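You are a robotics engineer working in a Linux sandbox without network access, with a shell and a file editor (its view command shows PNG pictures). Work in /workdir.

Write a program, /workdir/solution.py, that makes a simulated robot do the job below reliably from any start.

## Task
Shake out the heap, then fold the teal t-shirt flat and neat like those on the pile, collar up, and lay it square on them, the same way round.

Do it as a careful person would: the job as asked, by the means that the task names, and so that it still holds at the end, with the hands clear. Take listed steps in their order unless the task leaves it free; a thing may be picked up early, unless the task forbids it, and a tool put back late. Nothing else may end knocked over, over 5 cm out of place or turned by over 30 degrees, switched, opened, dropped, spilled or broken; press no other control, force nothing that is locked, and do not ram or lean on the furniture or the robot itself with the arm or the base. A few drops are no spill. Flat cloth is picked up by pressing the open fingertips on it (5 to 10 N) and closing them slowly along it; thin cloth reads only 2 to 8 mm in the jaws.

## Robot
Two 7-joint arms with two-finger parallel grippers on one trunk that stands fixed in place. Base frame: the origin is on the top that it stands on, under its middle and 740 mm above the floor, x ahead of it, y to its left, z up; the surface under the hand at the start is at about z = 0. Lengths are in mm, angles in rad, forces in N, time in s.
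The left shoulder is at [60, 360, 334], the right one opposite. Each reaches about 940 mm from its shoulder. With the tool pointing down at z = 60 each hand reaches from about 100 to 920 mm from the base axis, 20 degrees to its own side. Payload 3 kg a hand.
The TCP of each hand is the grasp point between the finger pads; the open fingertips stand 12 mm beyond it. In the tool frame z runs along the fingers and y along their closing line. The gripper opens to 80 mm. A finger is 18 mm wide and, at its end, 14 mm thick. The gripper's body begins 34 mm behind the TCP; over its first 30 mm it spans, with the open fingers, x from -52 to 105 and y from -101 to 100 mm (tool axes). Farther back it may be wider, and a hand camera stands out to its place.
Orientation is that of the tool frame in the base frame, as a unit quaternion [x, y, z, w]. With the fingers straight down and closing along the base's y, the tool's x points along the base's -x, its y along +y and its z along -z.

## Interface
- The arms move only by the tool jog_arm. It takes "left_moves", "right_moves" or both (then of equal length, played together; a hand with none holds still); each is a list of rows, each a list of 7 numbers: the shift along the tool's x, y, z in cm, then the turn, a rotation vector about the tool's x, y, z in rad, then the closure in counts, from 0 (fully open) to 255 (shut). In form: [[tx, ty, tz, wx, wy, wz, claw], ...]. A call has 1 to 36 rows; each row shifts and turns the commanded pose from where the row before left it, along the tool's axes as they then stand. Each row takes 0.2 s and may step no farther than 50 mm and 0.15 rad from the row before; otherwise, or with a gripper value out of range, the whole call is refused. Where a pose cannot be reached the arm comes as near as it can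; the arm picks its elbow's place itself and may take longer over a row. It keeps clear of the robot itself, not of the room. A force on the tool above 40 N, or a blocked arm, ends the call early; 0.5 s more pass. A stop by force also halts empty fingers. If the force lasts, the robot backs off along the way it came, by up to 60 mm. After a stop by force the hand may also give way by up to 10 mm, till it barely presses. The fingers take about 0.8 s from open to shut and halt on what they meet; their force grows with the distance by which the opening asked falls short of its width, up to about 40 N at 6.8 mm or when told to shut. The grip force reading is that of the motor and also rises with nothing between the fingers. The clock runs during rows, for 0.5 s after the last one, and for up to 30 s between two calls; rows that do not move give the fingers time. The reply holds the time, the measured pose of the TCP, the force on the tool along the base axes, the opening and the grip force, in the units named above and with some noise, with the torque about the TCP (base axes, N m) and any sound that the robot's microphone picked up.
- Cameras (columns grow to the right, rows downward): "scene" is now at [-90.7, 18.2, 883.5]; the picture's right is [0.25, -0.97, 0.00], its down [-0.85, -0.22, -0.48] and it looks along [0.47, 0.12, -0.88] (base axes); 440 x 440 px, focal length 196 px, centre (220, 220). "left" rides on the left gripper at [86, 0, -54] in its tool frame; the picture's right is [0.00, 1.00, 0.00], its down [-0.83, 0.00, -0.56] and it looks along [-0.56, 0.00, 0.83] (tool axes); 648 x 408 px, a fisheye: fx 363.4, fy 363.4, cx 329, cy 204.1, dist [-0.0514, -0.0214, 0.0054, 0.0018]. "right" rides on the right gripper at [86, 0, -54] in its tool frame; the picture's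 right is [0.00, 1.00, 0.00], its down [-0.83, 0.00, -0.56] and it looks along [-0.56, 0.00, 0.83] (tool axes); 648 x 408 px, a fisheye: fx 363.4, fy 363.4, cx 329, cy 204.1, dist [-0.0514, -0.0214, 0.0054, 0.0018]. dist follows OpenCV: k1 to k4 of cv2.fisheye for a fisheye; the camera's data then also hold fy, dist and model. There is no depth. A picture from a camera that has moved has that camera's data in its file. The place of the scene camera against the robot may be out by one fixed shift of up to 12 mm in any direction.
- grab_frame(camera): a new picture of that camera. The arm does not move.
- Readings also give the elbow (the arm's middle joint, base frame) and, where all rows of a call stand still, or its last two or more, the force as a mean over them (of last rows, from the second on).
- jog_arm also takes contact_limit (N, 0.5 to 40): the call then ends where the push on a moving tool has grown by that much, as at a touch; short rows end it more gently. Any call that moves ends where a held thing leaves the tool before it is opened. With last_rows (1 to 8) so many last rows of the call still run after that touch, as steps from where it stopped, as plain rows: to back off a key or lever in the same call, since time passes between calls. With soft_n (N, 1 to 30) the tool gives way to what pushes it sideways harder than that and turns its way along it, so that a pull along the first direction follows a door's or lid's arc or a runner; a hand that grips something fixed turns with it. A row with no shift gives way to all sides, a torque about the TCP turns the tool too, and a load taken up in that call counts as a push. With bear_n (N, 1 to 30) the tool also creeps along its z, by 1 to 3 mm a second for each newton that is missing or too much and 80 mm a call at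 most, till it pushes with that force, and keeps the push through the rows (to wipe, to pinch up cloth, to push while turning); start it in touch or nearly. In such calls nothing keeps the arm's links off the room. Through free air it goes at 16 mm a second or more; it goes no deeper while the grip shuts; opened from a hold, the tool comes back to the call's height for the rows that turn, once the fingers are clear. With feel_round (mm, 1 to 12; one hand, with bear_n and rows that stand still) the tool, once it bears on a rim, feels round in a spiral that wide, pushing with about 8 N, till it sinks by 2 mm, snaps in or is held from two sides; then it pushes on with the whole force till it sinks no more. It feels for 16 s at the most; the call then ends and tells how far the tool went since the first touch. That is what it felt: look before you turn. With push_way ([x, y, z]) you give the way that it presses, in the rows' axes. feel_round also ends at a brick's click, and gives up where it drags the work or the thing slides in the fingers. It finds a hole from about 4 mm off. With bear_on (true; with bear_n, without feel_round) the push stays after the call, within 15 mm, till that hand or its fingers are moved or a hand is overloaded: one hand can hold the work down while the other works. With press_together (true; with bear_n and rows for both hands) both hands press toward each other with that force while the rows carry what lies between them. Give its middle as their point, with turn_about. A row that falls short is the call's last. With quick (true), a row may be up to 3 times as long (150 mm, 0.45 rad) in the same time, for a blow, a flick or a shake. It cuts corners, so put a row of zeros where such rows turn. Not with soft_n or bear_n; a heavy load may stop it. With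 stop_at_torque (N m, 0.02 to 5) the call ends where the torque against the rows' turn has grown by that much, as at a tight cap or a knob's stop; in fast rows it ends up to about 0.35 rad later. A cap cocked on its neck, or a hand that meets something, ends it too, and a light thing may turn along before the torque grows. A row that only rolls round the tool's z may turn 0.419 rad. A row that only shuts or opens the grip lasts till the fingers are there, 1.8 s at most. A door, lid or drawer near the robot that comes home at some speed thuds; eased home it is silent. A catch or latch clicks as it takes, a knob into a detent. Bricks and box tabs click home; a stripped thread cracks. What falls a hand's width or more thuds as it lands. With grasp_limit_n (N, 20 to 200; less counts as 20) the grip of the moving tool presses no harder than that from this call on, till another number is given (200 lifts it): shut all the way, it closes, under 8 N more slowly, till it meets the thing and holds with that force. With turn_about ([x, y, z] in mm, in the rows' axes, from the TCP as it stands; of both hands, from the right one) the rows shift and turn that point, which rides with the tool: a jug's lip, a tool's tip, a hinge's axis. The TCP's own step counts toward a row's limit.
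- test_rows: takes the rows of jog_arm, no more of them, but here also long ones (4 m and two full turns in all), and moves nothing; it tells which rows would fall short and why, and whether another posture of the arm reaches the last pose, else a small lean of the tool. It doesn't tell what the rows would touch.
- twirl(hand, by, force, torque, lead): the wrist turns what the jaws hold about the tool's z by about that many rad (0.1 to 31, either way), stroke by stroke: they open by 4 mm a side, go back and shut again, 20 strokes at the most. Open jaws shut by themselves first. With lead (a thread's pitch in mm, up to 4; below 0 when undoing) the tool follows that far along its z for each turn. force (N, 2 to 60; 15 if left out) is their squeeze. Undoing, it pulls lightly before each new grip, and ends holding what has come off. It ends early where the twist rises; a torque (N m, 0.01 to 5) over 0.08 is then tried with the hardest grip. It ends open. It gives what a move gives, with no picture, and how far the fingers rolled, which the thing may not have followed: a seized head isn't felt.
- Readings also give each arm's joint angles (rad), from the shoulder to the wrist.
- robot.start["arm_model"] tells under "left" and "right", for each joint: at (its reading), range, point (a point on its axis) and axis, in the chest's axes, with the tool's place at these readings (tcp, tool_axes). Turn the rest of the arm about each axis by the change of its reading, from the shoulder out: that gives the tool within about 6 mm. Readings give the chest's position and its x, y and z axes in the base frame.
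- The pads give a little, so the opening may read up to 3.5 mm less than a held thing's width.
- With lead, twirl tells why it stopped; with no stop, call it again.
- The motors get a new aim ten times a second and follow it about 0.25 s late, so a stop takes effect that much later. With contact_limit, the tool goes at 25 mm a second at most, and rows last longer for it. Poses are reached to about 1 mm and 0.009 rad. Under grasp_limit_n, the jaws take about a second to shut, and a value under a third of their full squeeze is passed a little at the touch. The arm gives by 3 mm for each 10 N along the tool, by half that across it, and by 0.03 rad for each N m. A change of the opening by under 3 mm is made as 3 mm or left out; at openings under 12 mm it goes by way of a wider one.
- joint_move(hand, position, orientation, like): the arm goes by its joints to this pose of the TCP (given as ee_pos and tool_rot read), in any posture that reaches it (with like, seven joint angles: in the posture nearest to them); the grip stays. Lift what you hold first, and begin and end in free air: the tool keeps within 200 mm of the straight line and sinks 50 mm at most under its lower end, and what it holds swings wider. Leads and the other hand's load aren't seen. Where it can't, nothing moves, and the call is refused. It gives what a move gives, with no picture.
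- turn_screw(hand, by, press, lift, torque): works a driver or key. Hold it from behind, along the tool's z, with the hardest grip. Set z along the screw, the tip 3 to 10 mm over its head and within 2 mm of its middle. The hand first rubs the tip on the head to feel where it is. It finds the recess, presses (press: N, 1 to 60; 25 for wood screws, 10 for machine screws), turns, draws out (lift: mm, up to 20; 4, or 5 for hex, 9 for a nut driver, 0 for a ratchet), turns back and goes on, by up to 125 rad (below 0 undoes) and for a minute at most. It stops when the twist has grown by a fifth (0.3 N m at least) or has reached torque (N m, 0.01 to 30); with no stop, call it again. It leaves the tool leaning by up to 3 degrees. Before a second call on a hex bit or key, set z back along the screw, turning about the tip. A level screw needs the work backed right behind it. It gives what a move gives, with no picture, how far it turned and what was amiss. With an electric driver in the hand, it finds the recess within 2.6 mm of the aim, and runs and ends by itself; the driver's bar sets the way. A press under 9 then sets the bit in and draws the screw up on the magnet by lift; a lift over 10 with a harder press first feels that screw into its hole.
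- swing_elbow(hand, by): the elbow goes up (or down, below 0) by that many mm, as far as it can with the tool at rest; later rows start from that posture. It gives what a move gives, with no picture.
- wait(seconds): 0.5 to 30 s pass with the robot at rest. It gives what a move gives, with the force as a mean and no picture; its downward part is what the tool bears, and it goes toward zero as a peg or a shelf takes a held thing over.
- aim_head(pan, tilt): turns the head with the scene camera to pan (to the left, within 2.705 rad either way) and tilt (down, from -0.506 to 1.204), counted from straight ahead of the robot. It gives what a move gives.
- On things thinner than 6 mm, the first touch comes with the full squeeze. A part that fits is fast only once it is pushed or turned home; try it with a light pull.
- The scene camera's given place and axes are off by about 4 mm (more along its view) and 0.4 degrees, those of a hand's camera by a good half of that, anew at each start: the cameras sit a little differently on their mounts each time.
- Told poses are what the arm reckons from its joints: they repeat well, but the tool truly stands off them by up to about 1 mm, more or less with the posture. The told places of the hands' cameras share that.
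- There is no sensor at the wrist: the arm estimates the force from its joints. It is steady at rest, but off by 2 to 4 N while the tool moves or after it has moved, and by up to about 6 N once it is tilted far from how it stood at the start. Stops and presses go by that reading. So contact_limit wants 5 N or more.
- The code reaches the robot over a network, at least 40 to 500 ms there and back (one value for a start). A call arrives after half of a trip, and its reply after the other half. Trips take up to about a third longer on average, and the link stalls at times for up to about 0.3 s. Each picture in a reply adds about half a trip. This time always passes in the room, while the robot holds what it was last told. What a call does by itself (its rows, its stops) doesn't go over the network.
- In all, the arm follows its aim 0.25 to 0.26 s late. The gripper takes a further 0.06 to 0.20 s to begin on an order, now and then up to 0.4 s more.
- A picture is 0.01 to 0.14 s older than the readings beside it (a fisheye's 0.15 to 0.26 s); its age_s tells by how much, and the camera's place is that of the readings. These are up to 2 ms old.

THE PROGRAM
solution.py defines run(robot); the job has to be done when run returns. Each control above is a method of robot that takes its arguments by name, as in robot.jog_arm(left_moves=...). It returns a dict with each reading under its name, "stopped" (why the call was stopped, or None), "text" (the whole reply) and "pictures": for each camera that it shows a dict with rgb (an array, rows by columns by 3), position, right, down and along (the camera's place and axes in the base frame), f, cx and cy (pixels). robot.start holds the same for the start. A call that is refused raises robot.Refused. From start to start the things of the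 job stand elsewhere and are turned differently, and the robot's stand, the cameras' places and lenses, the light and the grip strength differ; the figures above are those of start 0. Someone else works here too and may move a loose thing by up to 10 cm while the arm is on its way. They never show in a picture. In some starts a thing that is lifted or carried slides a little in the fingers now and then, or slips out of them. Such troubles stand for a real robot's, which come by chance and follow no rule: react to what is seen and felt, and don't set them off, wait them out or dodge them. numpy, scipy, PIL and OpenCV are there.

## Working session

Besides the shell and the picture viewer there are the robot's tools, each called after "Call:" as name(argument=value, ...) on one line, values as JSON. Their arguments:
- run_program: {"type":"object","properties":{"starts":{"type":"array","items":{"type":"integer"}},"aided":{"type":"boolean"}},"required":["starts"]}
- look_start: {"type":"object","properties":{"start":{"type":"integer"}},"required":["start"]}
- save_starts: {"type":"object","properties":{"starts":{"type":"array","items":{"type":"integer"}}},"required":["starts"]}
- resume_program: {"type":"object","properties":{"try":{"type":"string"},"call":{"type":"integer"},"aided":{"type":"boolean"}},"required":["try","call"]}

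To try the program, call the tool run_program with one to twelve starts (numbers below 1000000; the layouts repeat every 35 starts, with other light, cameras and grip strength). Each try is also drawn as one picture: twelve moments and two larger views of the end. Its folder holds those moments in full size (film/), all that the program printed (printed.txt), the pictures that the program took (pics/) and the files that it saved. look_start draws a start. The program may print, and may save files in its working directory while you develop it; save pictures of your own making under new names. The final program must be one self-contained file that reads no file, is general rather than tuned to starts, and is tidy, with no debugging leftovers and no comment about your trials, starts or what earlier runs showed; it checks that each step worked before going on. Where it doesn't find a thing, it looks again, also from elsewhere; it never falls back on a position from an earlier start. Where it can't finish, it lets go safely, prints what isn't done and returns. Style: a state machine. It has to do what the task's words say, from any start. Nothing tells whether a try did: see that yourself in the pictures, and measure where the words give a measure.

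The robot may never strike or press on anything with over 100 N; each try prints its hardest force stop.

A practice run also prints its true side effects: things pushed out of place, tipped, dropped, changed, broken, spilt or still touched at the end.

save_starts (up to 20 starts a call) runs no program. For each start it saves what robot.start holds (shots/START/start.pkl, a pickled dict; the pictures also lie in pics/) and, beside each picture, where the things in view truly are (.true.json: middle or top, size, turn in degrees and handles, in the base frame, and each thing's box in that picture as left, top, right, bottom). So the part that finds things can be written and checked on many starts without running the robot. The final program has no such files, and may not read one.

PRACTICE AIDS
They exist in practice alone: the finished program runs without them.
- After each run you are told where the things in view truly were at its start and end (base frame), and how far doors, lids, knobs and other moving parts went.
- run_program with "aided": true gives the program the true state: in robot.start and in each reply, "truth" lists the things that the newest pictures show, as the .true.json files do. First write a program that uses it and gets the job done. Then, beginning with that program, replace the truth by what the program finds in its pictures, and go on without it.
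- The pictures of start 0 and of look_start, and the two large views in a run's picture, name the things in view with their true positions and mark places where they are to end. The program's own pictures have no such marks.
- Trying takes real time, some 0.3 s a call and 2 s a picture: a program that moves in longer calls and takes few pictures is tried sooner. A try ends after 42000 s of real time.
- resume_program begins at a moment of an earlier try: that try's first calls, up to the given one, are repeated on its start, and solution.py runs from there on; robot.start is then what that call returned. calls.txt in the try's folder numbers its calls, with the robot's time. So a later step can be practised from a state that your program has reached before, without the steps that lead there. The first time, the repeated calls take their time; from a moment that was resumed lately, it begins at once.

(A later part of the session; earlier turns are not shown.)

```bash
cd /workdir && ls && wc -l src/*.py dev/exp.py dev/debug.py && cat dev/exp.py && cat dev/build.sh
```

```text
dev
pics
runs
shots
solution.py
src
start0
   95 src/a_head.py
  199 src/b_vision.py
  145 src/c_model.py
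  172 src/d_arms.py
  117 src/e_strokes.py
  625 src/f_job.py
   31 dev/exp.py
   58 dev/debug.py
 1442 total
ORDER = [0, 3, 4, 5, 7, 9, 10, 12, 1, 21, 26, 30]
K = ORDER.index(START % 35) if START % 35 in ORDER else 0
TUNE.update(half_gap=(76, 76, 58)[K % 3], half_land=(42, 32, 36)[K % 3], swing=K % 2 == 1)
log(TUNE)
_look = Job.look
def look(s, *a, **k):
    c = _look(s, *a, **k)
    if s.folded and s.last_check == s.check_sides:
        f = c.squared(s.frame, {g: OPEN_SIDE for g in (1, -1) if g not in s.folded} or {1: FOLDED_SIDE, -1: FOLDED_SIDE})
        log("   sides", s.folded, [c.side(f, g, (30, 120, 210, 300, 370)).round().astype(int).tolist() for g in (1, -1)], "collar", c.collar(f).round().astype(int).tolist())
    if s.last_check == s.check_packet: log("   packet", np.round(fit_box(c.outline, s.frame[2])[1:]))
    return c
Job.look = look
_lap = Job.look_at_pile
def look_at_pile(s, near, top):
    r = _lap(s, near, top)
    if r and top > PILE_TOP:
        o, g = (to_frame(s.pile, p) for p in r); log("   onpile", o.min(0).round(), o.max(0).round(), "print", (g - s.pile_print).round())
    return r
Job.look_at_pile = look_at_pile
def take_off(s):
    log("   would take off:", s.missing); print("FAULT", s.missing); return s.return_pile
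Job.take_off = take_off
_travel = Arms.travel
def travel(s, goals, claw=None):
    _travel(s, goals, claw)
    if TUNE["swing"] and len(goals) == 2 and norm(goals["left"][:3] - goals["right"][:3]) < 185:
        for h in HANDS:
            log("   elbow before", s.reading[h + "_elbow"]); s.reading = s.robot.swing_elbow(hand=h, by=-35)
Arms.travel = travel
def stop(job, state, history): return job.arms.reading["time"] > 330 and state.__name__ in ("pick_up", "turn_over", "regrip", "assess") or job.counts["troubles"] > 3
#!/bin/bash
# build.sh [final]
cd /workdir
cat src/a_head.py src/b_vision.py src/c_model.py src/d_arms.py src/e_strokes.py src/f_job.py > solution.py
if [ "$1" != final ]; then python3 - <<'PY'
d=open('/workdir/dev/debug.py').read().replace('exec(open("/workdir/dev/exp.py").read())',open('/workdir/dev/exp.py').read())
open('/workdir/solution.py','a').write(d)
PY
fi
python3 -m py_compile solution.py && rm -rf __pycache__
```

```bash
cd /workdir && cat src/a_head.py src/b_vision.py
```

```text
"""Shake out the heaped t-shirt, fold it like those on the pile and lay it on them.

A state machine: each state makes one move with the cloth, looks at the result and
names the next state. Lengths are in mm, angles in rad, all in the base frame.
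"""
import collections
import contextlib
import itertools

import cv2
import numpy as np
from scipy.spatial.transform import Rotation

HANDS = ("left", "right")
SIDE = {"left": 1, "right": -1}
OTHER = {"left": "right", "right": "left"}

# The shirt, lying flat. Its own frame starts in the middle of the hem and points to the collar.
BODY_WIDTH = 312
BODY_LENGTH = 432
ARMPIT = 250
CUFF = (325, 225)

# The pile and its board. The pile's frame starts in its middle and points from the collar to the fold.
PILE_SIZE = (222, 184)
PILE_TOP = 51
BOARD_SIZE = (300, 240)
BOARD_MIDDLE = (8, -4)

MOST_STEPS = 110
MOST_TROUBLES = 14


class Trouble(Exception):
    """A step did not go as planned."""


class FellShort(Trouble):
    """An arm could not follow its way."""


class Jolt(Trouble):
    """A move was stopped by what the hand felt."""


class OutOfReach(Trouble):
    """The arms have no good way to make a move."""


# ---------------------------------------------------------------- plane geometry

def heading(angle):
    return np.stack([np.cos(angle), np.sin(angle)], -1)


def bearing(v):
    return np.arctan2(v[..., 1], v[..., 0])


def norm(v):
    return np.linalg.norm(v, axis=-1)


def unit(v):
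    return v / np.maximum(norm(v), 1e-9)[..., None]


def wrap(angle, period=2 * np.pi):
    return (angle + period / 2) % period - period / 2


def to_world(frame, along, across):
    """A frame is (x, y, angle); across counts to the left of its direction."""
    frame = np.asarray(frame, float)
    along, across = np.asarray(along)[..., None], np.asarray(across)[..., None]
    return frame[..., :2] + along * heading(frame[..., 2]) + across * heading(frame[..., 2] + np.pi / 2)


def to_frame(frame, points):
    offset = np.asarray(points, float) - frame[:2]
    return np.stack([offset @ heading(frame[2]), offset @ heading(frame[2] + np.pi / 2)], -1)


def beside(frame, size, points):
    """How far points lie outside a rectangle of this size round the frame's origin."""
    return (abs(to_frame(frame, points[..., :2])) - np.divide(size, 2)).max(-1)


def slid(frame, distance):
    """The frame moved to its left, by one distance or by each of many."""
    return np.insert(to_world(frame, 0, distance), 2, frame[2], -1)


def board_under(pile):
    return np.r_[to_world(pile, *BOARD_MIDDLE), pile[2]]


# ---------------------------------------------------------------- pictures

def project(camera, points):
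    """Pixels of points in space; far outside the picture for those that it cannot show."""
    offset = points - np.asarray(camera["position"])
    x, y, z = (offset @ np.asarray(camera[axis]) for axis in ("right", "down", "along"))
    radius = np.hypot(x, y) + 1e-9
    angle = np.arctan2(radius, z)
    if camera.get("model") == "fisheye":
        scale = angle * (1 + sum(k * angle ** (2 * i + 2) for i, k in enumerate(camera["dist"]))) / radius
    else:
        scale = 1 / np.maximum(z, 1e-6)
    pixels = np.stack([camera["cx"] + camera["f"] * scale * x,
                       camera["cy"] + camera.get("fy", camera["f"]) * scale * y], -1)
    return np.where((angle < 1.1)[..., None], pixels, -1e4)


def in_view(camera, pixels):
    """Which pixels lie in the picture and, for a hand's camera, clear of its open fingers."""
    rows, columns = np.shape(camera["rgb"])[:2]
    inside = ((pixels >= 1) & (pixels <= (columns - 2, rows - 2))).all(-1)
    if camera.get("model") != "fisheye":
        return inside
    x, y = np.moveaxis((pixels - (camera["cx"], camera["cy"])) / camera["f"], -1, 0)
    return inside & ~((y > 0.21) & (abs(x) > 0.3))


class Plan:
    """Pictures redrawn as seen from straight above; columns run along x, rows along y."""

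    def __init__(self, cameras, centre, reach, height=0.0, step=2.0):
        self.step = step
        self.origin = np.asarray(centre, float) - reach
        ticks = np.arange(0, 2 * reach, step)
        self.points = self.origin + np.stack(np.meshgrid(ticks, ticks), -1)
        self.rgb = np.zeros(self.points.shape[:2] + (3,), np.float32)
        self.seen = np.zeros(self.points.shape[:2], bool)
        for camera in cameras:
            pixels = project(camera, np.insert(self.points, 2, height, -1)).astype(np.float32)
            fresh = in_view(camera, pixels) & ~self.seen
            self.rgb[fresh] = cv2.remap(np.asarray(camera["rgb"], np.float32), pixels, None, cv2.INTER_LINEAR)[fresh]
            self.seen |= fresh
        self.rgb = cv2.GaussianBlur(self.rgb, (0, 0), 0.8)
        red, green, blue = self.rgb.transpose(2, 0, 1)
        self.teal = self.opened((green - red > 0.15 * (green + red) + 2) & (blue > 0.6 * green), 5)

    def disc(self, size):
        size = 2 * int(size / self.step / 2) + 1
        return cv2.getStructuringElement(cv2.MORPH_ELLIPSE, (size, size))

    def opened(self, mask, size):
        return cv2.morphologyEx(mask.astype(np.uint8), cv2.MORPH_OPEN, self.disc(size)) > 0

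    def grown(self, mask, by):
        return cv2.dilate(mask.astype(np.uint8), self.disc(2 * by)) > 0

    def area(self, mask):
        return mask.sum() * self.step ** 2

    def blobs(self, mask, least):
        """The connected parts of a mask with at least this area, largest first."""
        _, labels, stats, _ = cv2.connectedComponentsWithStats(mask.astype(np.uint8))
        sizes = stats[1:, cv2.CC_STAT_AREA] * self.step ** 2
        return [labels == i + 1 for i in np.argsort(-sizes) if sizes[i] >= least]

    def outline(self, mask):
        contours, _ = cv2.findContours(mask.astype(np.uint8), cv2.RETR_EXTERNAL, cv2.CHAIN_APPROX_NONE)
        return self.origin + self.step * max(contours, key=len)[:, 0]

    def inside(self, polygon):
        corners = np.round((polygon - self.origin) / self.step).astype(np.int32)
        return cv2.fillPoly(np.zeros(self.seen.shape, np.uint8), [corners], 1) > 0

    def hull(self, mask):
        return self.inside(cv2.convexHull(self.points[mask].astype(np.float32))[:, 0])

    def print_on(self, mask):
        """The gears that are printed on the chest: whatever is not teal well inside a piece of cloth."""
        return self.opened(mask & ~self.teal & ~self.grown(~mask, 8), 9)

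    def sample(self, image, points):
        index = np.clip(np.round((points - self.origin) / self.step).astype(int), 0, len(image) - 1)
        return image[index[..., 1], index[..., 0]]


def find_room(plan, cloth, board):
    """For each point of the plan, how far it lies inside the free table top; below 0 outside it."""
    ring = plan.grown(cloth, 70) & ~plan.grown(cloth, 25) & ~board & plan.seen
    colour = np.log(cv2.GaussianBlur(plan.rgb, (0, 0), 1.0) + 8)
    colour -= np.median(colour[ring], 0)
    light = colour.mean(-1)
    alike = plan.seen & (light > -0.55) & (norm(colour - light[..., None]) < 0.14)
    parts = plan.blobs(plan.opened(alike | plan.grown(cloth, 25) | board, 45), 150000)
    if not parts:
        raise Trouble("the table is not to be seen")
    bare = max(parts, key=lambda part: (part & ring).sum())
    for hole in plan.blobs(~bare, 0):
        if plan.area(hole) < 20000:
            bare |= hole
    inner, outer = (cv2.distanceTransform(m.astype(np.uint8), cv2.DIST_L2, 5) for m in (bare, ~bare))
    return plan.step * (inner - outer)


def box(frame, length, width):
    return to_world(frame, np.array([1, 1, -1, -1]) * length / 2, np.array([1, -1, -1, 1]) * width / 2)


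def fit_box(points, angle):
    """Frame, length and width of the rectangle that an outline follows, turned about like angle."""
    def misfit(frame):
        local = to_frame(frame, points)
        low, high = np.percentile(local, [4, 96], axis=0)
        return np.minimum(np.minimum(abs(local - low), abs(local - high)).min(-1), 8).mean()

    frame = min((np.array([0, 0, angle + turn]) for turn in np.radians(np.arange(-30, 30, 0.5))), key=misfit)
    local = to_frame(frame, points)
    low, high = np.percentile(local, [2, 98], axis=0)
    frame[:2] = to_world(frame, *(low + high) / 2)
    return frame, *(high - low)


class Cloth:
    """The shirt as one look shows it."""

    def __init__(self, plan, teal):
        self.plan = plan
        self.outline = plan.outline(teal)
        self.mask = plan.inside(self.outline)
        self.middle = plan.points[self.mask].mean(0)
        self.area = plan.area(self.mask)
        self.print = plan.print_on(self.mask)
        self.print_shows = plan.area(self.print) > 1500

    def tip(self, reach):
        """The point of the outline where reach is greatest, and the way in which it points."""
        tip = self.outline[np.argmax(reach)]
        near = self.plan.points[self.mask & (norm(self.plan.points - tip) < 70)]
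        return tip, unit(tip - near.mean(0))

    def find_hem(self):
        """The frame of the edge that looks most like the hem with its two sides, and its misfit."""
        corners = cv2.convexHull(self.outline.astype(np.float32))[:, 0]
        pairs = np.array([(p, q) for p, q in itertools.permutations(corners, 2) if abs(norm(p - q) - BODY_WIDTH) < 45])
        if not len(pairs):
            return None, np.inf
        frames = np.c_[pairs.mean(1), bearing(pairs[:, 0] - pairs[:, 1]) - np.pi / 2]
        sides, half = np.arange(15, 190, 25), BODY_WIDTH / 2 - 2
        stations = to_world(frames[:, None], np.r_[np.zeros(13), sides, sides],
                            np.r_[np.linspace(-half, half, 13), 0 * sides + half, 0 * sides - half])
        edge = np.where(self.mask, *(cv2.distanceTransform(m.astype(np.uint8), cv2.DIST_L2, 5) for m in (self.mask, ~self.mask)))
        misfit = np.minimum(self.plan.sample(edge, stations) * self.plan.step, 40).mean(-1)
        along, across = (grid.ravel() for grid in np.meshgrid((40, 100, 160), (-120, -60, 0, 60, 120)))
        misfit += 5 * (~self.plan.sample(self.mask, to_world(frames[:, None], along, across))).sum(-1)
        return frames[np.argmin(misfit)], misfit.min()

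    def side(self, frame, sign, along):
        """How far the cloth reaches out to one side of the frame at these places along it."""
        local = to_frame(frame, self.outline)
        return np.where(abs(local[:, 0] - np.asarray(along)[:, None]) < 3, sign * local[:, 1], -500).max(-1)

    def end(self, frame, sign, across):
        """Where the cloth ends (sign 1) or begins (-1) along the frame at these places across it."""
        local = to_frame(frame, self.outline)
        return sign * np.where(abs(local[:, 1] - np.asarray(across)[:, None]) < 3, sign * local[:, 0], -900).max(-1)

    def squared(self, frame, sides):
        """The frame moved to the middle of the hem and aimed at the collar.

        sides names the edges to go by, as sign: (slope, half width at the hem).
        """
        along = np.arange(30, 210, 10)
        for _ in range(3):
            lines = [sign * (straight(along, self.side(frame, sign, along)) - line) for sign, line in sides.items()]
            slope, shift = np.clip(np.mean(lines, 0), (-0.15, -40), (0.15, 40))
            hem = np.clip(np.median(self.end(frame, -1, np.arange(-60, 61, 10))), -60, 60)
            frame = np.r_[to_world(frame, hem, shift), frame[2] + np.arctan(slope)]
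        return frame + (0, 0, self.collar(frame)[:, 1].mean() / BODY_LENGTH)

    def is_cuff(self, tip):
        """Whether a second corner lies a sleeve's width from this one."""
        disc = self.plan.disc(36)
        filled = cv2.filter2D(self.mask.astype(np.float32), -1, disc / disc.sum())
        beside_tip = self.outline[abs(norm(self.outline - tip) - 92) < 20]
        return (self.plan.sample(filled, beside_tip) < 0.42).any()

    def collar(self, frame):
        """The two points where the collar stands out farthest, in the frame's terms."""
        local = to_frame(frame, self.outline)
        halves = (local[(sign * local[:, 1] > 15) & (sign * local[:, 1] < 85)] for sign in (1, -1))
        return np.array([half[np.argmax(half[:, 0])] if len(half) else (0, 0) for half in halves])


def straight(x, y):
    """Slope and offset of a line through points, heedless of a few stray ones."""
    first, second = np.triu_indices(len(x), 3)
    slope = np.median((y[second] - y[first]) / (x[second] - x[first]))
    return np.array([slope, np.median(y - slope * x)])
```

```bash
cd /workdir && cat src/c_model.py src/d_arms.py src/e_strokes.py
```

```text
# ---------------------------------------------------------------- what the arms can do
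# A pose is (x, y, z, yaw, lean, roll). With all angles 0 the fingers point down and close along y;
# lean tilts the tool about its closing line, camera upward, and roll tilts it across that line.

SHOULDER = {hand: np.array([60.0, 360.0 * SIDE[hand], 334.0]) for hand in HANDS}
UPPER_ARM, FOREARM, WRIST_OFFSET, WRIST_TO_TCP = 327, 393, 88, 207
WRIST_REACH = (190, 715)
NEAREST_PRESS = 250  # nearer to its shoulder than this, an arm is too stiff to press gently
TWIST_RANGE = (-2.07, 3.64)
COLUMNS = ((0, 0, 450, 38), (60, 360, 334, 72), (60, -360, 334, 72))  # post and shoulders: x, y, top, radius
LEANS = (0.0, 0.2, 0.4, -0.17, -0.35)
HAND_BALLS = np.array([[0, 0, -145, 52], [0, 0, -95, 50], [0, 68, -66, 42], [0, -68, -66, 42],
                       [78, 0, -62, 36], [0, 0, -12, 28]], float)
BALL_RADII = np.r_[75, 72, 62, 58, 58, 56, 56, HAND_BALLS[:, 3]]
BALL_SWING = np.r_[0, 0, 20, 45, 45, 45, 0, np.zeros(len(HAND_BALLS))]
HAND_UNDERSIDE = np.array([[0, 100, -34], [0, -100, -34], [-45, 0, -34], [100, 0, -34], [0, 30, 10], [0, -30, 10]], float)
CAMERA_MOUNT = np.array([86, 0, -54.0])
ENOUGH = 40
ALIKE = (30, 30, 30, 0.2, 0.1, 0.1)  # poses that differ by less count as the same


def tool_axes(poses):
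    """The tool's x, y and z in the base frame, as rows."""
    yaw, lean, roll = (np.asarray(poses, float)[..., i, None] for i in (3, 4, 5))
    ahead = np.concatenate([np.cos(yaw), np.sin(yaw), 0 * yaw], -1)
    across = np.concatenate([-np.sin(yaw), np.cos(yaw), 0 * yaw], -1)
    up = np.array([0, 0, 1.0])
    x, z = up * np.sin(lean) - ahead * np.cos(lean), -ahead * np.sin(lean) - up * np.cos(lean)
    return np.stack([x, across * np.cos(roll) + z * np.sin(roll), z * np.cos(roll) - across * np.sin(roll)], -2)


def twist_of(hand, poses):
    """How far the last joint has the tool turned, counted toward the other arm."""
    return -SIDE[hand] * (poses[..., 3] - bearing(poses[..., :2] - SHOULDER[hand][:2]))


def arm_shape(hand, poses, obstacle):
    """Balls (x, y, z, radius) that cover the arm in these poses, and its slack to its limits in mm."""
    axes = tool_axes(poses)
    tcp, fingers, shoulder = poses[..., :3], axes[..., 2, :], SHOULDER[hand]
    flange = tcp - WRIST_TO_TCP * fingers
    out = flange - shoulder
    wrist = flange - WRIST_OFFSET * unit(out - (out * fingers).sum(-1, keepdims=True) * fingers)
    span = norm(wrist - shoulder)
    way = unit(wrist - shoulder)
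    left = unit(np.cross([0, 0, 1.0], out))
    along = np.clip((span ** 2 + UPPER_ARM ** 2 - FOREARM ** 2) / (2 * span), -UPPER_ARM, UPPER_ARM)[..., None]
    elbow = shoulder + along * way + np.sqrt(UPPER_ARM ** 2 - along ** 2) * np.cross(way, left)
    bulge = -SIDE[hand] * left
    links = [shoulder + 0 * elbow, elbow, 0.67 * elbow + 0.33 * wrist, 0.33 * elbow + 0.67 * wrist + 40 * bulge,
             wrist, wrist + 72 * bulge, flange]
    centres = np.concatenate([np.stack(links, -2), tcp[..., None, :] + HAND_BALLS[:, :3] @ axes], -2)
    # A nearly straight wrist swings wide, the more so with the hand tilted sideways.
    bend = (np.cross(unit(wrist - elbow), fingers) * left).sum(-1)
    swing = np.arctan2(abs((fingers * left).sum(-1)) + 0.1, bend + 0.08)
    radii = BALL_RADII + np.clip(swing - 0.3, 0, 1)[..., None] * BALL_SWING
    twist = twist_of(hand, poses)
    limits = [span - WRIST_REACH[0], 2 * (WRIST_REACH[1] - span), 35 * (2 - swing),
              norm(tcp[..., :2] - shoulder[:2]) + np.maximum(tcp[..., 2] - 25, 0) - NEAREST_PRESS,
              200 * (twist - TWIST_RANGE[0]), 200 * (TWIST_RANGE[1] - twist),
              obstacle(tcp[..., None, :] + HAND_UNDERSIDE @ axes).min(-1)]
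    for x, y, top, radius in COLUMNS:
        away = np.hypot(norm(centres[..., :2] - (x, y)), np.maximum(centres[..., 2] - top, 0)) - radii - radius
        limits.append(away[..., len(links) - 1 if (x, y) == tuple(shoulder[:2]) else 1:].min(-1))
    return np.concatenate([centres, radii[..., None]], -1), np.min(limits, 0)


def clearance(balls, others):
    here, there = balls[..., :3], others[..., :3]
    squares = (here ** 2).sum(-1)[..., :, None] + (there ** 2).sum(-1)[..., None, :] - 2 * here @ there.swapaxes(-1, -2)
    return (np.sqrt(np.maximum(squares, 0)) - balls[..., :, None, 3] - others[..., None, :, 3]).min((-1, -2))


def stroke(*stops):
    """Way points of one grip, each given as (place, height, direction of the closing line)."""
    rows = [np.stack(np.broadcast_arrays(place[..., 0], place[..., 1], height, closing), -1) for place, height, closing in stops]
    return np.stack(np.broadcast_arrays(*rows), -2)


def ways_to_hold(hand, path, turns, obstacle, held):
    """Each way of turning and leaning the hand along a stroke, as (poses, balls, slack, cost)."""
    # High up and far out, the fingers point outward to reach farther.
    out = path[..., :3] + (0, 0, WRIST_TO_TCP) - SHOULDER[hand]
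    tilt = np.clip((norm(out) - 680) / 200, 0, 0.6) * np.clip((path[..., 2] - 120) / 150, 0, 1)
    for turn in turns:
        yaw = path[..., 3] + turn - np.pi / 2
        if held is None:
            twists = twist_of(hand, np.concatenate([path[..., :3], yaw[..., None]], -1))
            off_middle = -SIDE[hand] * ((twists.max(-1) + twists.min(-1)) / 2 - np.mean(TWIST_RANGE))
            half_turns = [-np.floor(off_middle / np.pi) - more for more in (0, 1)]
        else:
            half_turns = [np.round((held[3] - yaw[..., 0]) / np.pi)]
        for half_turn, lean in itertools.product(half_turns, LEANS):
            turned = yaw + np.pi * half_turn[..., None]
            tilts = (lean, 0) - tilt[..., None] * heading(bearing(out) - turned)
            poses = np.concatenate([path[..., :3], turned[..., None], tilts], -1)
            balls, slack = arm_shape(hand, poses, obstacle)
            cost = 12 * abs(lean) + 25 * abs(turn) + abs(twist_of(hand, poses) - 0.5).mean(-1)
            yield poses, balls, np.minimum(slack.min(-1), ENOUGH), cost


def best_hold(paths, obstacle, turns=None, hands=None, held=None, shunned=()):
    """The best hands, turns and leans for strokes that are played together, for many candidates.

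    Gives a score for each candidate (about the least slack in mm) and each hand's poses, which
    are NaN for a hand that takes no part. turns lists for each stroke by what angles its closing
    line may be changed; held gives the present poses of hands that already hold the cloth;
    shunned lists pinches that have failed, each as the hands' poses.
    """
    best = np.full(len(paths[0]), -np.inf)
    chosen = {hand: np.full(paths[0].shape[:-1] + (6,), np.nan) for hand in HANDS}
    for order in [hands] if hands else itertools.permutations(HANDS, len(paths)):
        options = [list(ways_to_hold(hand, path, free, obstacle, held[hand] if held else None))
                   for hand, path, free in zip(order, paths, turns or [[0]] * 2)]
        for choice in itertools.product(*options):
            poses, balls, slacks, costs = zip(*choice)
            cost = sum(costs)
            for pinch, (hand, way) in itertools.product(shunned, zip(order, poses)):
                cost = cost + 8 * (abs(way[:, 1] - pinch.get(hand, np.inf)) < ALIKE).all(-1)
            score = np.min(slacks, 0) - cost
            hopeful = np.flatnonzero(score > best)
            if len(order) == 2 and len(hopeful):
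                apart = clearance(balls[0][hopeful], balls[1][hopeful]).min(-1)
                score[hopeful] = np.minimum(score[hopeful], apart - cost[hopeful])
            better = score > best
            best[better] = score[better]
            for hand in HANDS:
                chosen[hand][better] = poses[order.index(hand)][better] if hand in order else np.nan
    return best, chosen


def search(room_for, arms_for, angles):
    """Frames on the table with their scores, best first: a coarse sweep, then tries round the best."""
    frames = np.array(list(itertools.product(np.arange(60, 780, 20), np.arange(-480, 480, 20), angles)))
    frames = frames[np.argsort(-room_for(frames))[:700]]
    scores = room_for(frames) + arms_for(frames)
    random = np.random.default_rng(0)
    for spread in (16, 8):
        best = np.repeat(frames[np.argsort(-scores)[:25]], 10, 0)
        tries = best + random.normal(0, (spread, spread, spread / 200), best.shape)
        frames, scores = np.r_[frames, tries], np.r_[scores, room_for(tries) + arms_for(tries)]
    order = np.argsort(-scores)
    return frames[order], scores[order]


# ---------------------------------------------------------------- moving the arms

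PARKED = {hand: np.array([340, 540 * SIDE[hand], 380, 0.3 * SIDE[hand], 0, 0]) for hand in HANDS}
SHUT = 255


def claw_for(opening):
    return round(SHUT * (1 - opening / 80))


def route(hand, start, goal, bulge):
    """Poses from start to goal in a sweep round the shoulder, bulging (outward, upward) half way."""
    ends = np.array([start, goal], float)
    offsets = ends[:, :2] - SHOULDER[hand][:2]
    ends[:, :2] = np.c_[norm(offsets), bearing(offsets)]
    share = np.linspace(0, 1, 13)[:, None]
    poses = ends[0] + share * (ends[1] - ends[0]) + 4 * share * (1 - share) * [bulge[0], 0, bulge[1], 0, 0, 0]
    poses[:, :2] = SHOULDER[hand][:2] + poses[:, :1] * heading(poses[:, 1])
    return poses


def padded(poses, before, after):
    return np.pad(poses, ((before, after), (0, 0)), "edge")


def raised(pose, by):
    return pose + np.multiply.outer(by, (0, 0, 1, 0, 0, 0))


def part(stops, start, end=None):
    return {hand: way[start:end] for hand, way in stops.items()}


class Arms:
    def __init__(self, robot, obstacle):
        self.robot, self.obstacle = robot, obstacle
        self.reading = robot.start
        self.pose = {hand: self.measured(hand) for hand in HANDS}
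        self.claw = {hand: 0 for hand in HANDS}
        self.last_pinch = {}

    def measured(self, hand):
        place = np.array(self.reading[hand + "_ee_pos"], float)
        x, y, _ = Rotation.from_quat(self.reading[hand + "_tool_rot"]).as_matrix().T
        about = bearing(place - SHOULDER[hand]) + SIDE[hand] * self.reading[hand + "_joint angles"][6]
        lean = np.arcsin(x[2])
        return np.r_[place, about + wrap(bearing(-x) - about), lean, np.arcsin(np.clip(-y[2] / np.cos(lean), -1, 1))]

    def holds(self, hand):
        return self.claw[hand] == SHUT and self.reading[hand + "_width"] > 0.7

    def check_hold(self, hands):
        for hand in hands:
            if not self.holds(hand):
                raise Trouble(f"the {hand} hand has no cloth")

    def play(self, paths, claws=None, **options):
        """Go through these poses, one a row, and check that the last is reached."""
        count = len(next(iter(paths.values())))
        moves = {}
        for hand, path in paths.items():
            poses = np.vstack([self.pose[hand], path])
            axes = tool_axes(poses)
            shifts = np.einsum("nij,nj->ni", axes[:-1], np.diff(poses[:, :3], axis=0)) / 10
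            turns = Rotation.from_matrix(axes[:-1] @ axes[1:].swapaxes(1, 2)).as_rotvec()
            closures = np.broadcast_to(self.claw[hand] if claws is None else claws, count)
            moves[hand] = [[*map(float, row), int(closure)] for row, closure in zip(np.c_[shifts, turns], closures)]
        for first in range(0, count, 36):
            last = min(first + 36, count) - 1
            self.reading = self.robot.jog_arm(**{hand + "_moves": moves[hand][first:last + 1] for hand in paths}, **options)
            astray = False
            for hand, path in paths.items():
                now = self.measured(hand)
                self.claw[hand] = moves[hand][last][6]
                self.pose[hand] = np.r_[now[:3], path[last][3:]]
                astray |= "bear_n" not in options and norm(now[:3] - path[last][:3]) > 15
                astray |= norm(wrap(now[3:] - path[last][3:])) > 0.07
            stop = self.reading["stopped"]
            if stop or astray:
                self.pose.update({hand: self.measured(hand) for hand in paths})
                if not stop:
                    raise FellShort("a hand fell short of its way")
                raise Jolt(stop) if "the tool" in stop else Trouble(stop)

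    def stand(self, hands, claws, **options):
        self.play({hand: np.tile(self.pose[hand], (len(claws), 1)) for hand in hands}, claws, **options)

    def move(self, stops, claw=None, step=46.0, rest=0):
        """Go through way points at a steady pace, both hands in time with each other."""
        ways = np.array([np.vstack([self.pose[hand], way]) for hand, way in stops.items()])
        legs = np.diff(ways, axis=1)
        rows = np.maximum(norm(legs[..., :3]) / step, abs(legs[..., 3:]).sum(-1) / 0.14).max(0)
        clock = np.r_[0, np.cumsum(rows + 1e-6)]
        ticks = np.linspace(0, clock[-1], int(np.ceil(clock[-1])) + 1)[1:]
        self.play({hand: padded(np.stack([np.interp(ticks, clock, column) for column in way.T], -1), 0, rest)
                   for hand, way in zip(stops, ways)}, claw)

    def travel(self, goals, claw=None):
        """Bring empty hands to these poses by a way that keeps the arms clear of each other."""
        routes = {}
        for hand in HANDS:
            start = self.pose[hand]
            if hand not in goals:
                routes[hand] = [start[None]]
                continue
            routes[hand] = [route(hand, start, goals[hand], bulge) for bulge in ((0, 0), (0, 70), (70, 40), (0, 220))]
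            routes[hand].append(np.r_[route(hand, start, PARKED[hand], (0, 70)), route(hand, PARKED[hand], goals[hand], (0, 70))])
        best, best_score = None, -np.inf
        for left, right in itertools.product(routes["left"], routes["right"]):
            for waits in ((0, 0), (len(right), 0), (0, len(left))):
                total = max(len(left) + waits[0], len(right) + waits[1])
                ways = {hand: padded(way, wait, total - wait - len(way)) for hand, way, wait in zip(HANDS, (left, right), waits)}
                (left_balls, left_slack), (right_balls, right_slack) = (arm_shape(h, ways[h], self.obstacle) for h in HANDS)
                slack = np.minimum(np.minimum(left_slack, right_slack), clearance(left_balls, right_balls))
                slack -= np.minimum(np.linspace(slack[0], slack[-1], total), ENOUGH) - ENOUGH
                length = np.max([norm(np.diff(way[:, :3], axis=0)) for way in ways.values()], 0).sum()
                score = min(slack.min(), ENOUGH - 1) - length / 60
                if score > best_score:
                    best, best_score = ways, score
        self.move({hand: best[hand] for hand in goals}, claw)

    def go_upright(self, hand, pose):
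        """Go to a pose by the joints, ending with the elbow above the line from shoulder to wrist."""
        inward = -SIDE[hand] * bearing(pose[:2] - SHOULDER[hand][:2])
        like = [inward, 0.0, 0.0, 2.0, 0.0, 1.5, -twist_of(hand, pose)]
        try:
            self.reading = self.robot.joint_move(hand=hand, position=pose[:3].tolist(), like=[float(q) for q in like],
                                                 orientation=Rotation.from_matrix(tool_axes(pose).T).as_quat().tolist())
        except self.robot.Refused:
            return
        self.pose[hand] = self.measured(hand)

    def straighten(self, hands):
        """The elbows wander sideways from move to move; set them upright again."""
        for hand in hands:
            if abs(self.reading[hand + "_joint angles"][2]) > 0.6:
                self.go_upright(hand, self.pose[hand])

    def pinch(self, stops, opening):
        """Come down on the cloth from the first way point toward the second, press and close along it."""
        claw = claw_for(opening)
        self.last_pinch = {hand: way[1] for hand, way in stops.items()}
        self.travel({hand: stops[hand][0] if hand in stops else PARKED[hand] for hand in HANDS if not self.holds(hand)})
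        near = {hand: pose - np.r_[(5 + 6 * abs(pose[4])) * tool_axes(pose)[2], 0, 0, 0] for hand, pose in self.last_pinch.items()}
        with contextlib.suppress(Jolt):
            self.move({hand: pose[None] for hand, pose in near.items()}, claw, step=30.0)
        for _ in range(3):
            with contextlib.suppress(Jolt):
                self.stand(stops, [claw] * 6, bear_n=7)
            if all(self.reading[hand + "_force"][2] > 4.5 for hand in stops):
                break
        try:
            self.stand(stops, [*np.linspace(claw, SHUT, 4), SHUT], bear_n=7)
        except Jolt:
            self.stand(stops, [SHUT] * 3)
        self.check_hold(stops)

    def let_go(self, stops, opening=28):
        """Open the fingers a little and leave by these way points, as far as the arms can."""
        self.stand(stops, [claw_for(opening)])
        with contextlib.suppress(FellShort):
            self.move(stops, step=35.0)

    def release(self, hands):
        """From wherever they are: set down what these hands hold, open them and lift them clear."""
        laden = [hand for hand in hands if self.holds(hand) and self.pose[hand][2] > 200]
        if laden:
            with contextlib.suppress(Trouble):
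                self.move({hand: raised(self.pose[hand], 150 - self.pose[hand][2])[None] for hand in laden})
        self.let_go({hand: raised(self.pose[hand], max(200 - self.pose[hand][2], 0))[None] for hand in hands}, 40)


# ---------------------------------------------------------------- strokes with the cloth
# Each takes an array of frames and gives, for each hand that it needs, the way points for every frame.

PRESS = 16       # height of the TCP when the fingertips just meet flat cloth
CLEAR = 110      # height at which a hand is clear of it
TAKEN_UP = 13    # by so much a crease comes out nearer than half way between pinch and landing
CUFF_SPAN = 420
PACKET_SIZE = (226, 186)
OPEN_SIDE = (0.0, BODY_WIDTH / 2)
FOLDED_SIDE = (0.03, 84)  # slope and half width at the hem: narrower there, as the lower half lies hidden
TUNE = dict(half_gap=76, half_land=42, swing=False)


def flip_stroke(frames, start, end, closing, land, parts):
    """Pinch at start, carry the cloth over in an arch to end and leave it there."""
    start, end, closing = to_world(frames, *start), to_world(frames, *end), frames[:, 2] + closing
    half = (end - start) / 2
    arch = [(start + half * (1 - np.cos(t)), PRESS + (land - PRESS) * t / np.pi + 0.65 * norm(half) * np.sin(t), closing)
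            for t in np.linspace(0, np.pi, parts + 1)]
    beyond = end + 18 * unit(half)
    return stroke((start, CLEAR, closing), *arch, (beyond, land + 25, closing), (beyond, CLEAR, closing))


def side_strokes(frames, sign, corner, sleeve, wider=0, parts=3):
    """Fold one side in; corner and sleeve are (along, out to that side)."""
    strokes = []
    for (along, out), land in ((corner, 26), (sleeve, 32)):
        half_way = np.polyval(FOLDED_SIDE, along) + wider + TAKEN_UP
        strokes.append(flip_stroke(frames, (along, sign * out), (along, sign * (2 * half_way - out)), np.pi / 2, land, parts))
    return strokes


def side_turns(sign):
    return [(0, sign * np.pi / 4), (0, -sign * np.pi / 4)]


def half_stroke(frames, hem, crease, parts=4):
    """Gather both flaps at the middle of the hem and fold it up about a crease."""
    start, end = hem + 16, 2 * (crease - 5) - (hem + 16)
    return flip_stroke(frames, (start, 0), (end, 0), np.pi / 2, TUNE["half_land"], parts)


def lay_strokes(frames, grips, closing, lift, start, end):
    """Take two grips from where they are, let the cloth hang between them and lay it out.

    start and end are (along, height, half span) in the frames; the first grip ends on their right.
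    """
    middle, line = np.mean(grips, 0), bearing(grips[0] - grips[1])
    turn = wrap(frames[:, 2] - np.pi / 2 - line)
    over = to_world(frames, start[0], 0)
    stops = [(middle + share * (over - middle), height, line + share * turn,
              (1 - share) * norm(grips[0] - grips[1]) / 2 + share * start[2], share * turn)
             for share, height in ((0.15, 0.4 * lift), (0.45, 0.85 * lift), (0.75, lift), (1, lift))]
    for share in (0, 0.33, 0.67, 1):
        along, height, span = np.add(start, share * np.subtract(end, start))
        stops.append((to_world(frames, along, 0), height, line + turn, span, turn))
    strokes = []
    for grip, angle, side in zip(grips, closing, (1, -1)):
        way = [(place + side * np.asarray(span)[..., None] * heading(across), height, angle + turned)
               for place, height, across, span, turned in stops]
        away = way[-1][0] + 20 * np.sign(end[0] - start[0]) * heading(frames[:, 2])
        strokes.append(stroke((grip, CLEAR, angle), (grip, PRESS, angle), *way, (away, 50, angle + turn), (away, CLEAR, angle + turn)))
    return strokes


def turn_over_strokes(frames, grips, closing):
    """Hang the shirt from the left and right corner of its hem and lay it on its other face."""
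    span = min(norm(grips[0] - grips[1]) + 15, BODY_WIDTH - 18) / 2
    return lay_strokes(frames, grips, [closing] * 2, 480, (BODY_LENGTH + 20, 440, span), (14, 22, span))


def hem_turns():
    return [(0, -np.pi / 4, np.pi / 2), (0, np.pi / 4, np.pi / 2)]


def carry_strokes(packets, piles, width=PACKET_SIZE[1]):
    """Hang the folded shirt from the corners of its fold and lay it on the pile, collar first.

    A packet's frame starts in the middle of its fold and points to its collar.
    """
    packets, piles = np.broadcast_arrays(packets, piles)
    length = PILE_SIZE[0]
    near, far = -length / 2 - 38, length / 2 - 18
    lifted = np.c_[to_world(packets, 170, 0), packets[:, 2]]
    over = np.c_[to_world(piles, near, 0), packets[:, 2] + wrap(piles[:, 2] - packets[:, 2])]
    piles = np.c_[piles[:, :2], over[:, 2]]
    laying = ((near, length), ((near + far) / 2, 0.55 * length), (far - 20, 42), (far, 26), (far + 20, 51), (far + 20, 116))
    stops = [(packets, 10, CLEAR), (packets, 10, PRESS + 7), (packets, 60, 150),
             *((lifted + share * (over - lifted), 0, PILE_TOP + length + 50) for share in (0, 0.33, 0.67, 1)),
             *((piles, along, PILE_TOP + height) for along, height in laying)]
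    return [stroke(*((to_world(frames, along, sign * (width / 2 - 18)), height, frames[:, 2]) for frames, along, height in stops))
            for sign in (1, -1)]


def push_poses(pile, distance, facing):
    """Slide the pile's board to its left (below 0: right) with both fingertips against its edge.

    The hand leans away from the pile; facing is 1 with its camera on the far side, else -1.
    """
    way = np.sign(distance)
    edge = BOARD_MIDDLE[1] - way * (BOARD_SIZE[1] / 2 + 10)
    stops = [(edge - 25 * way, 170), (edge - 25 * way, 30), (edge - 25 * way, 16.5), (edge + distance, 16.5),
             (edge + distance - 25 * way, 26), (edge + distance - 40 * way, 170)]
    yaw, lean = pile[2] + facing * way * np.pi / 2, -0.4 if facing > 0 else 0.55
    return np.array([[*to_world(pile, BOARD_MIDDLE[0], across), height, yaw, lean, 0] for across, height in stops])


def best_push(pile, distance, hands):
    """The score, the hand and the poses of the best way to slide the board."""
    options = []
    for hand, facing, turns in itertools.product(hands, (1, -1), (-1, 0, 1)):
        poses = push_poses(pile, distance, facing) + (0, 0, 0, 2 * np.pi * turns, 0, 0)
        slack = arm_shape(hand, poses, lambda points: ENOUGH + points[..., 2])[1].min()
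        options.append((min(slack, 15) + 2 * facing, hand, poses))
    return max(options, key=lambda option: option[0])
```

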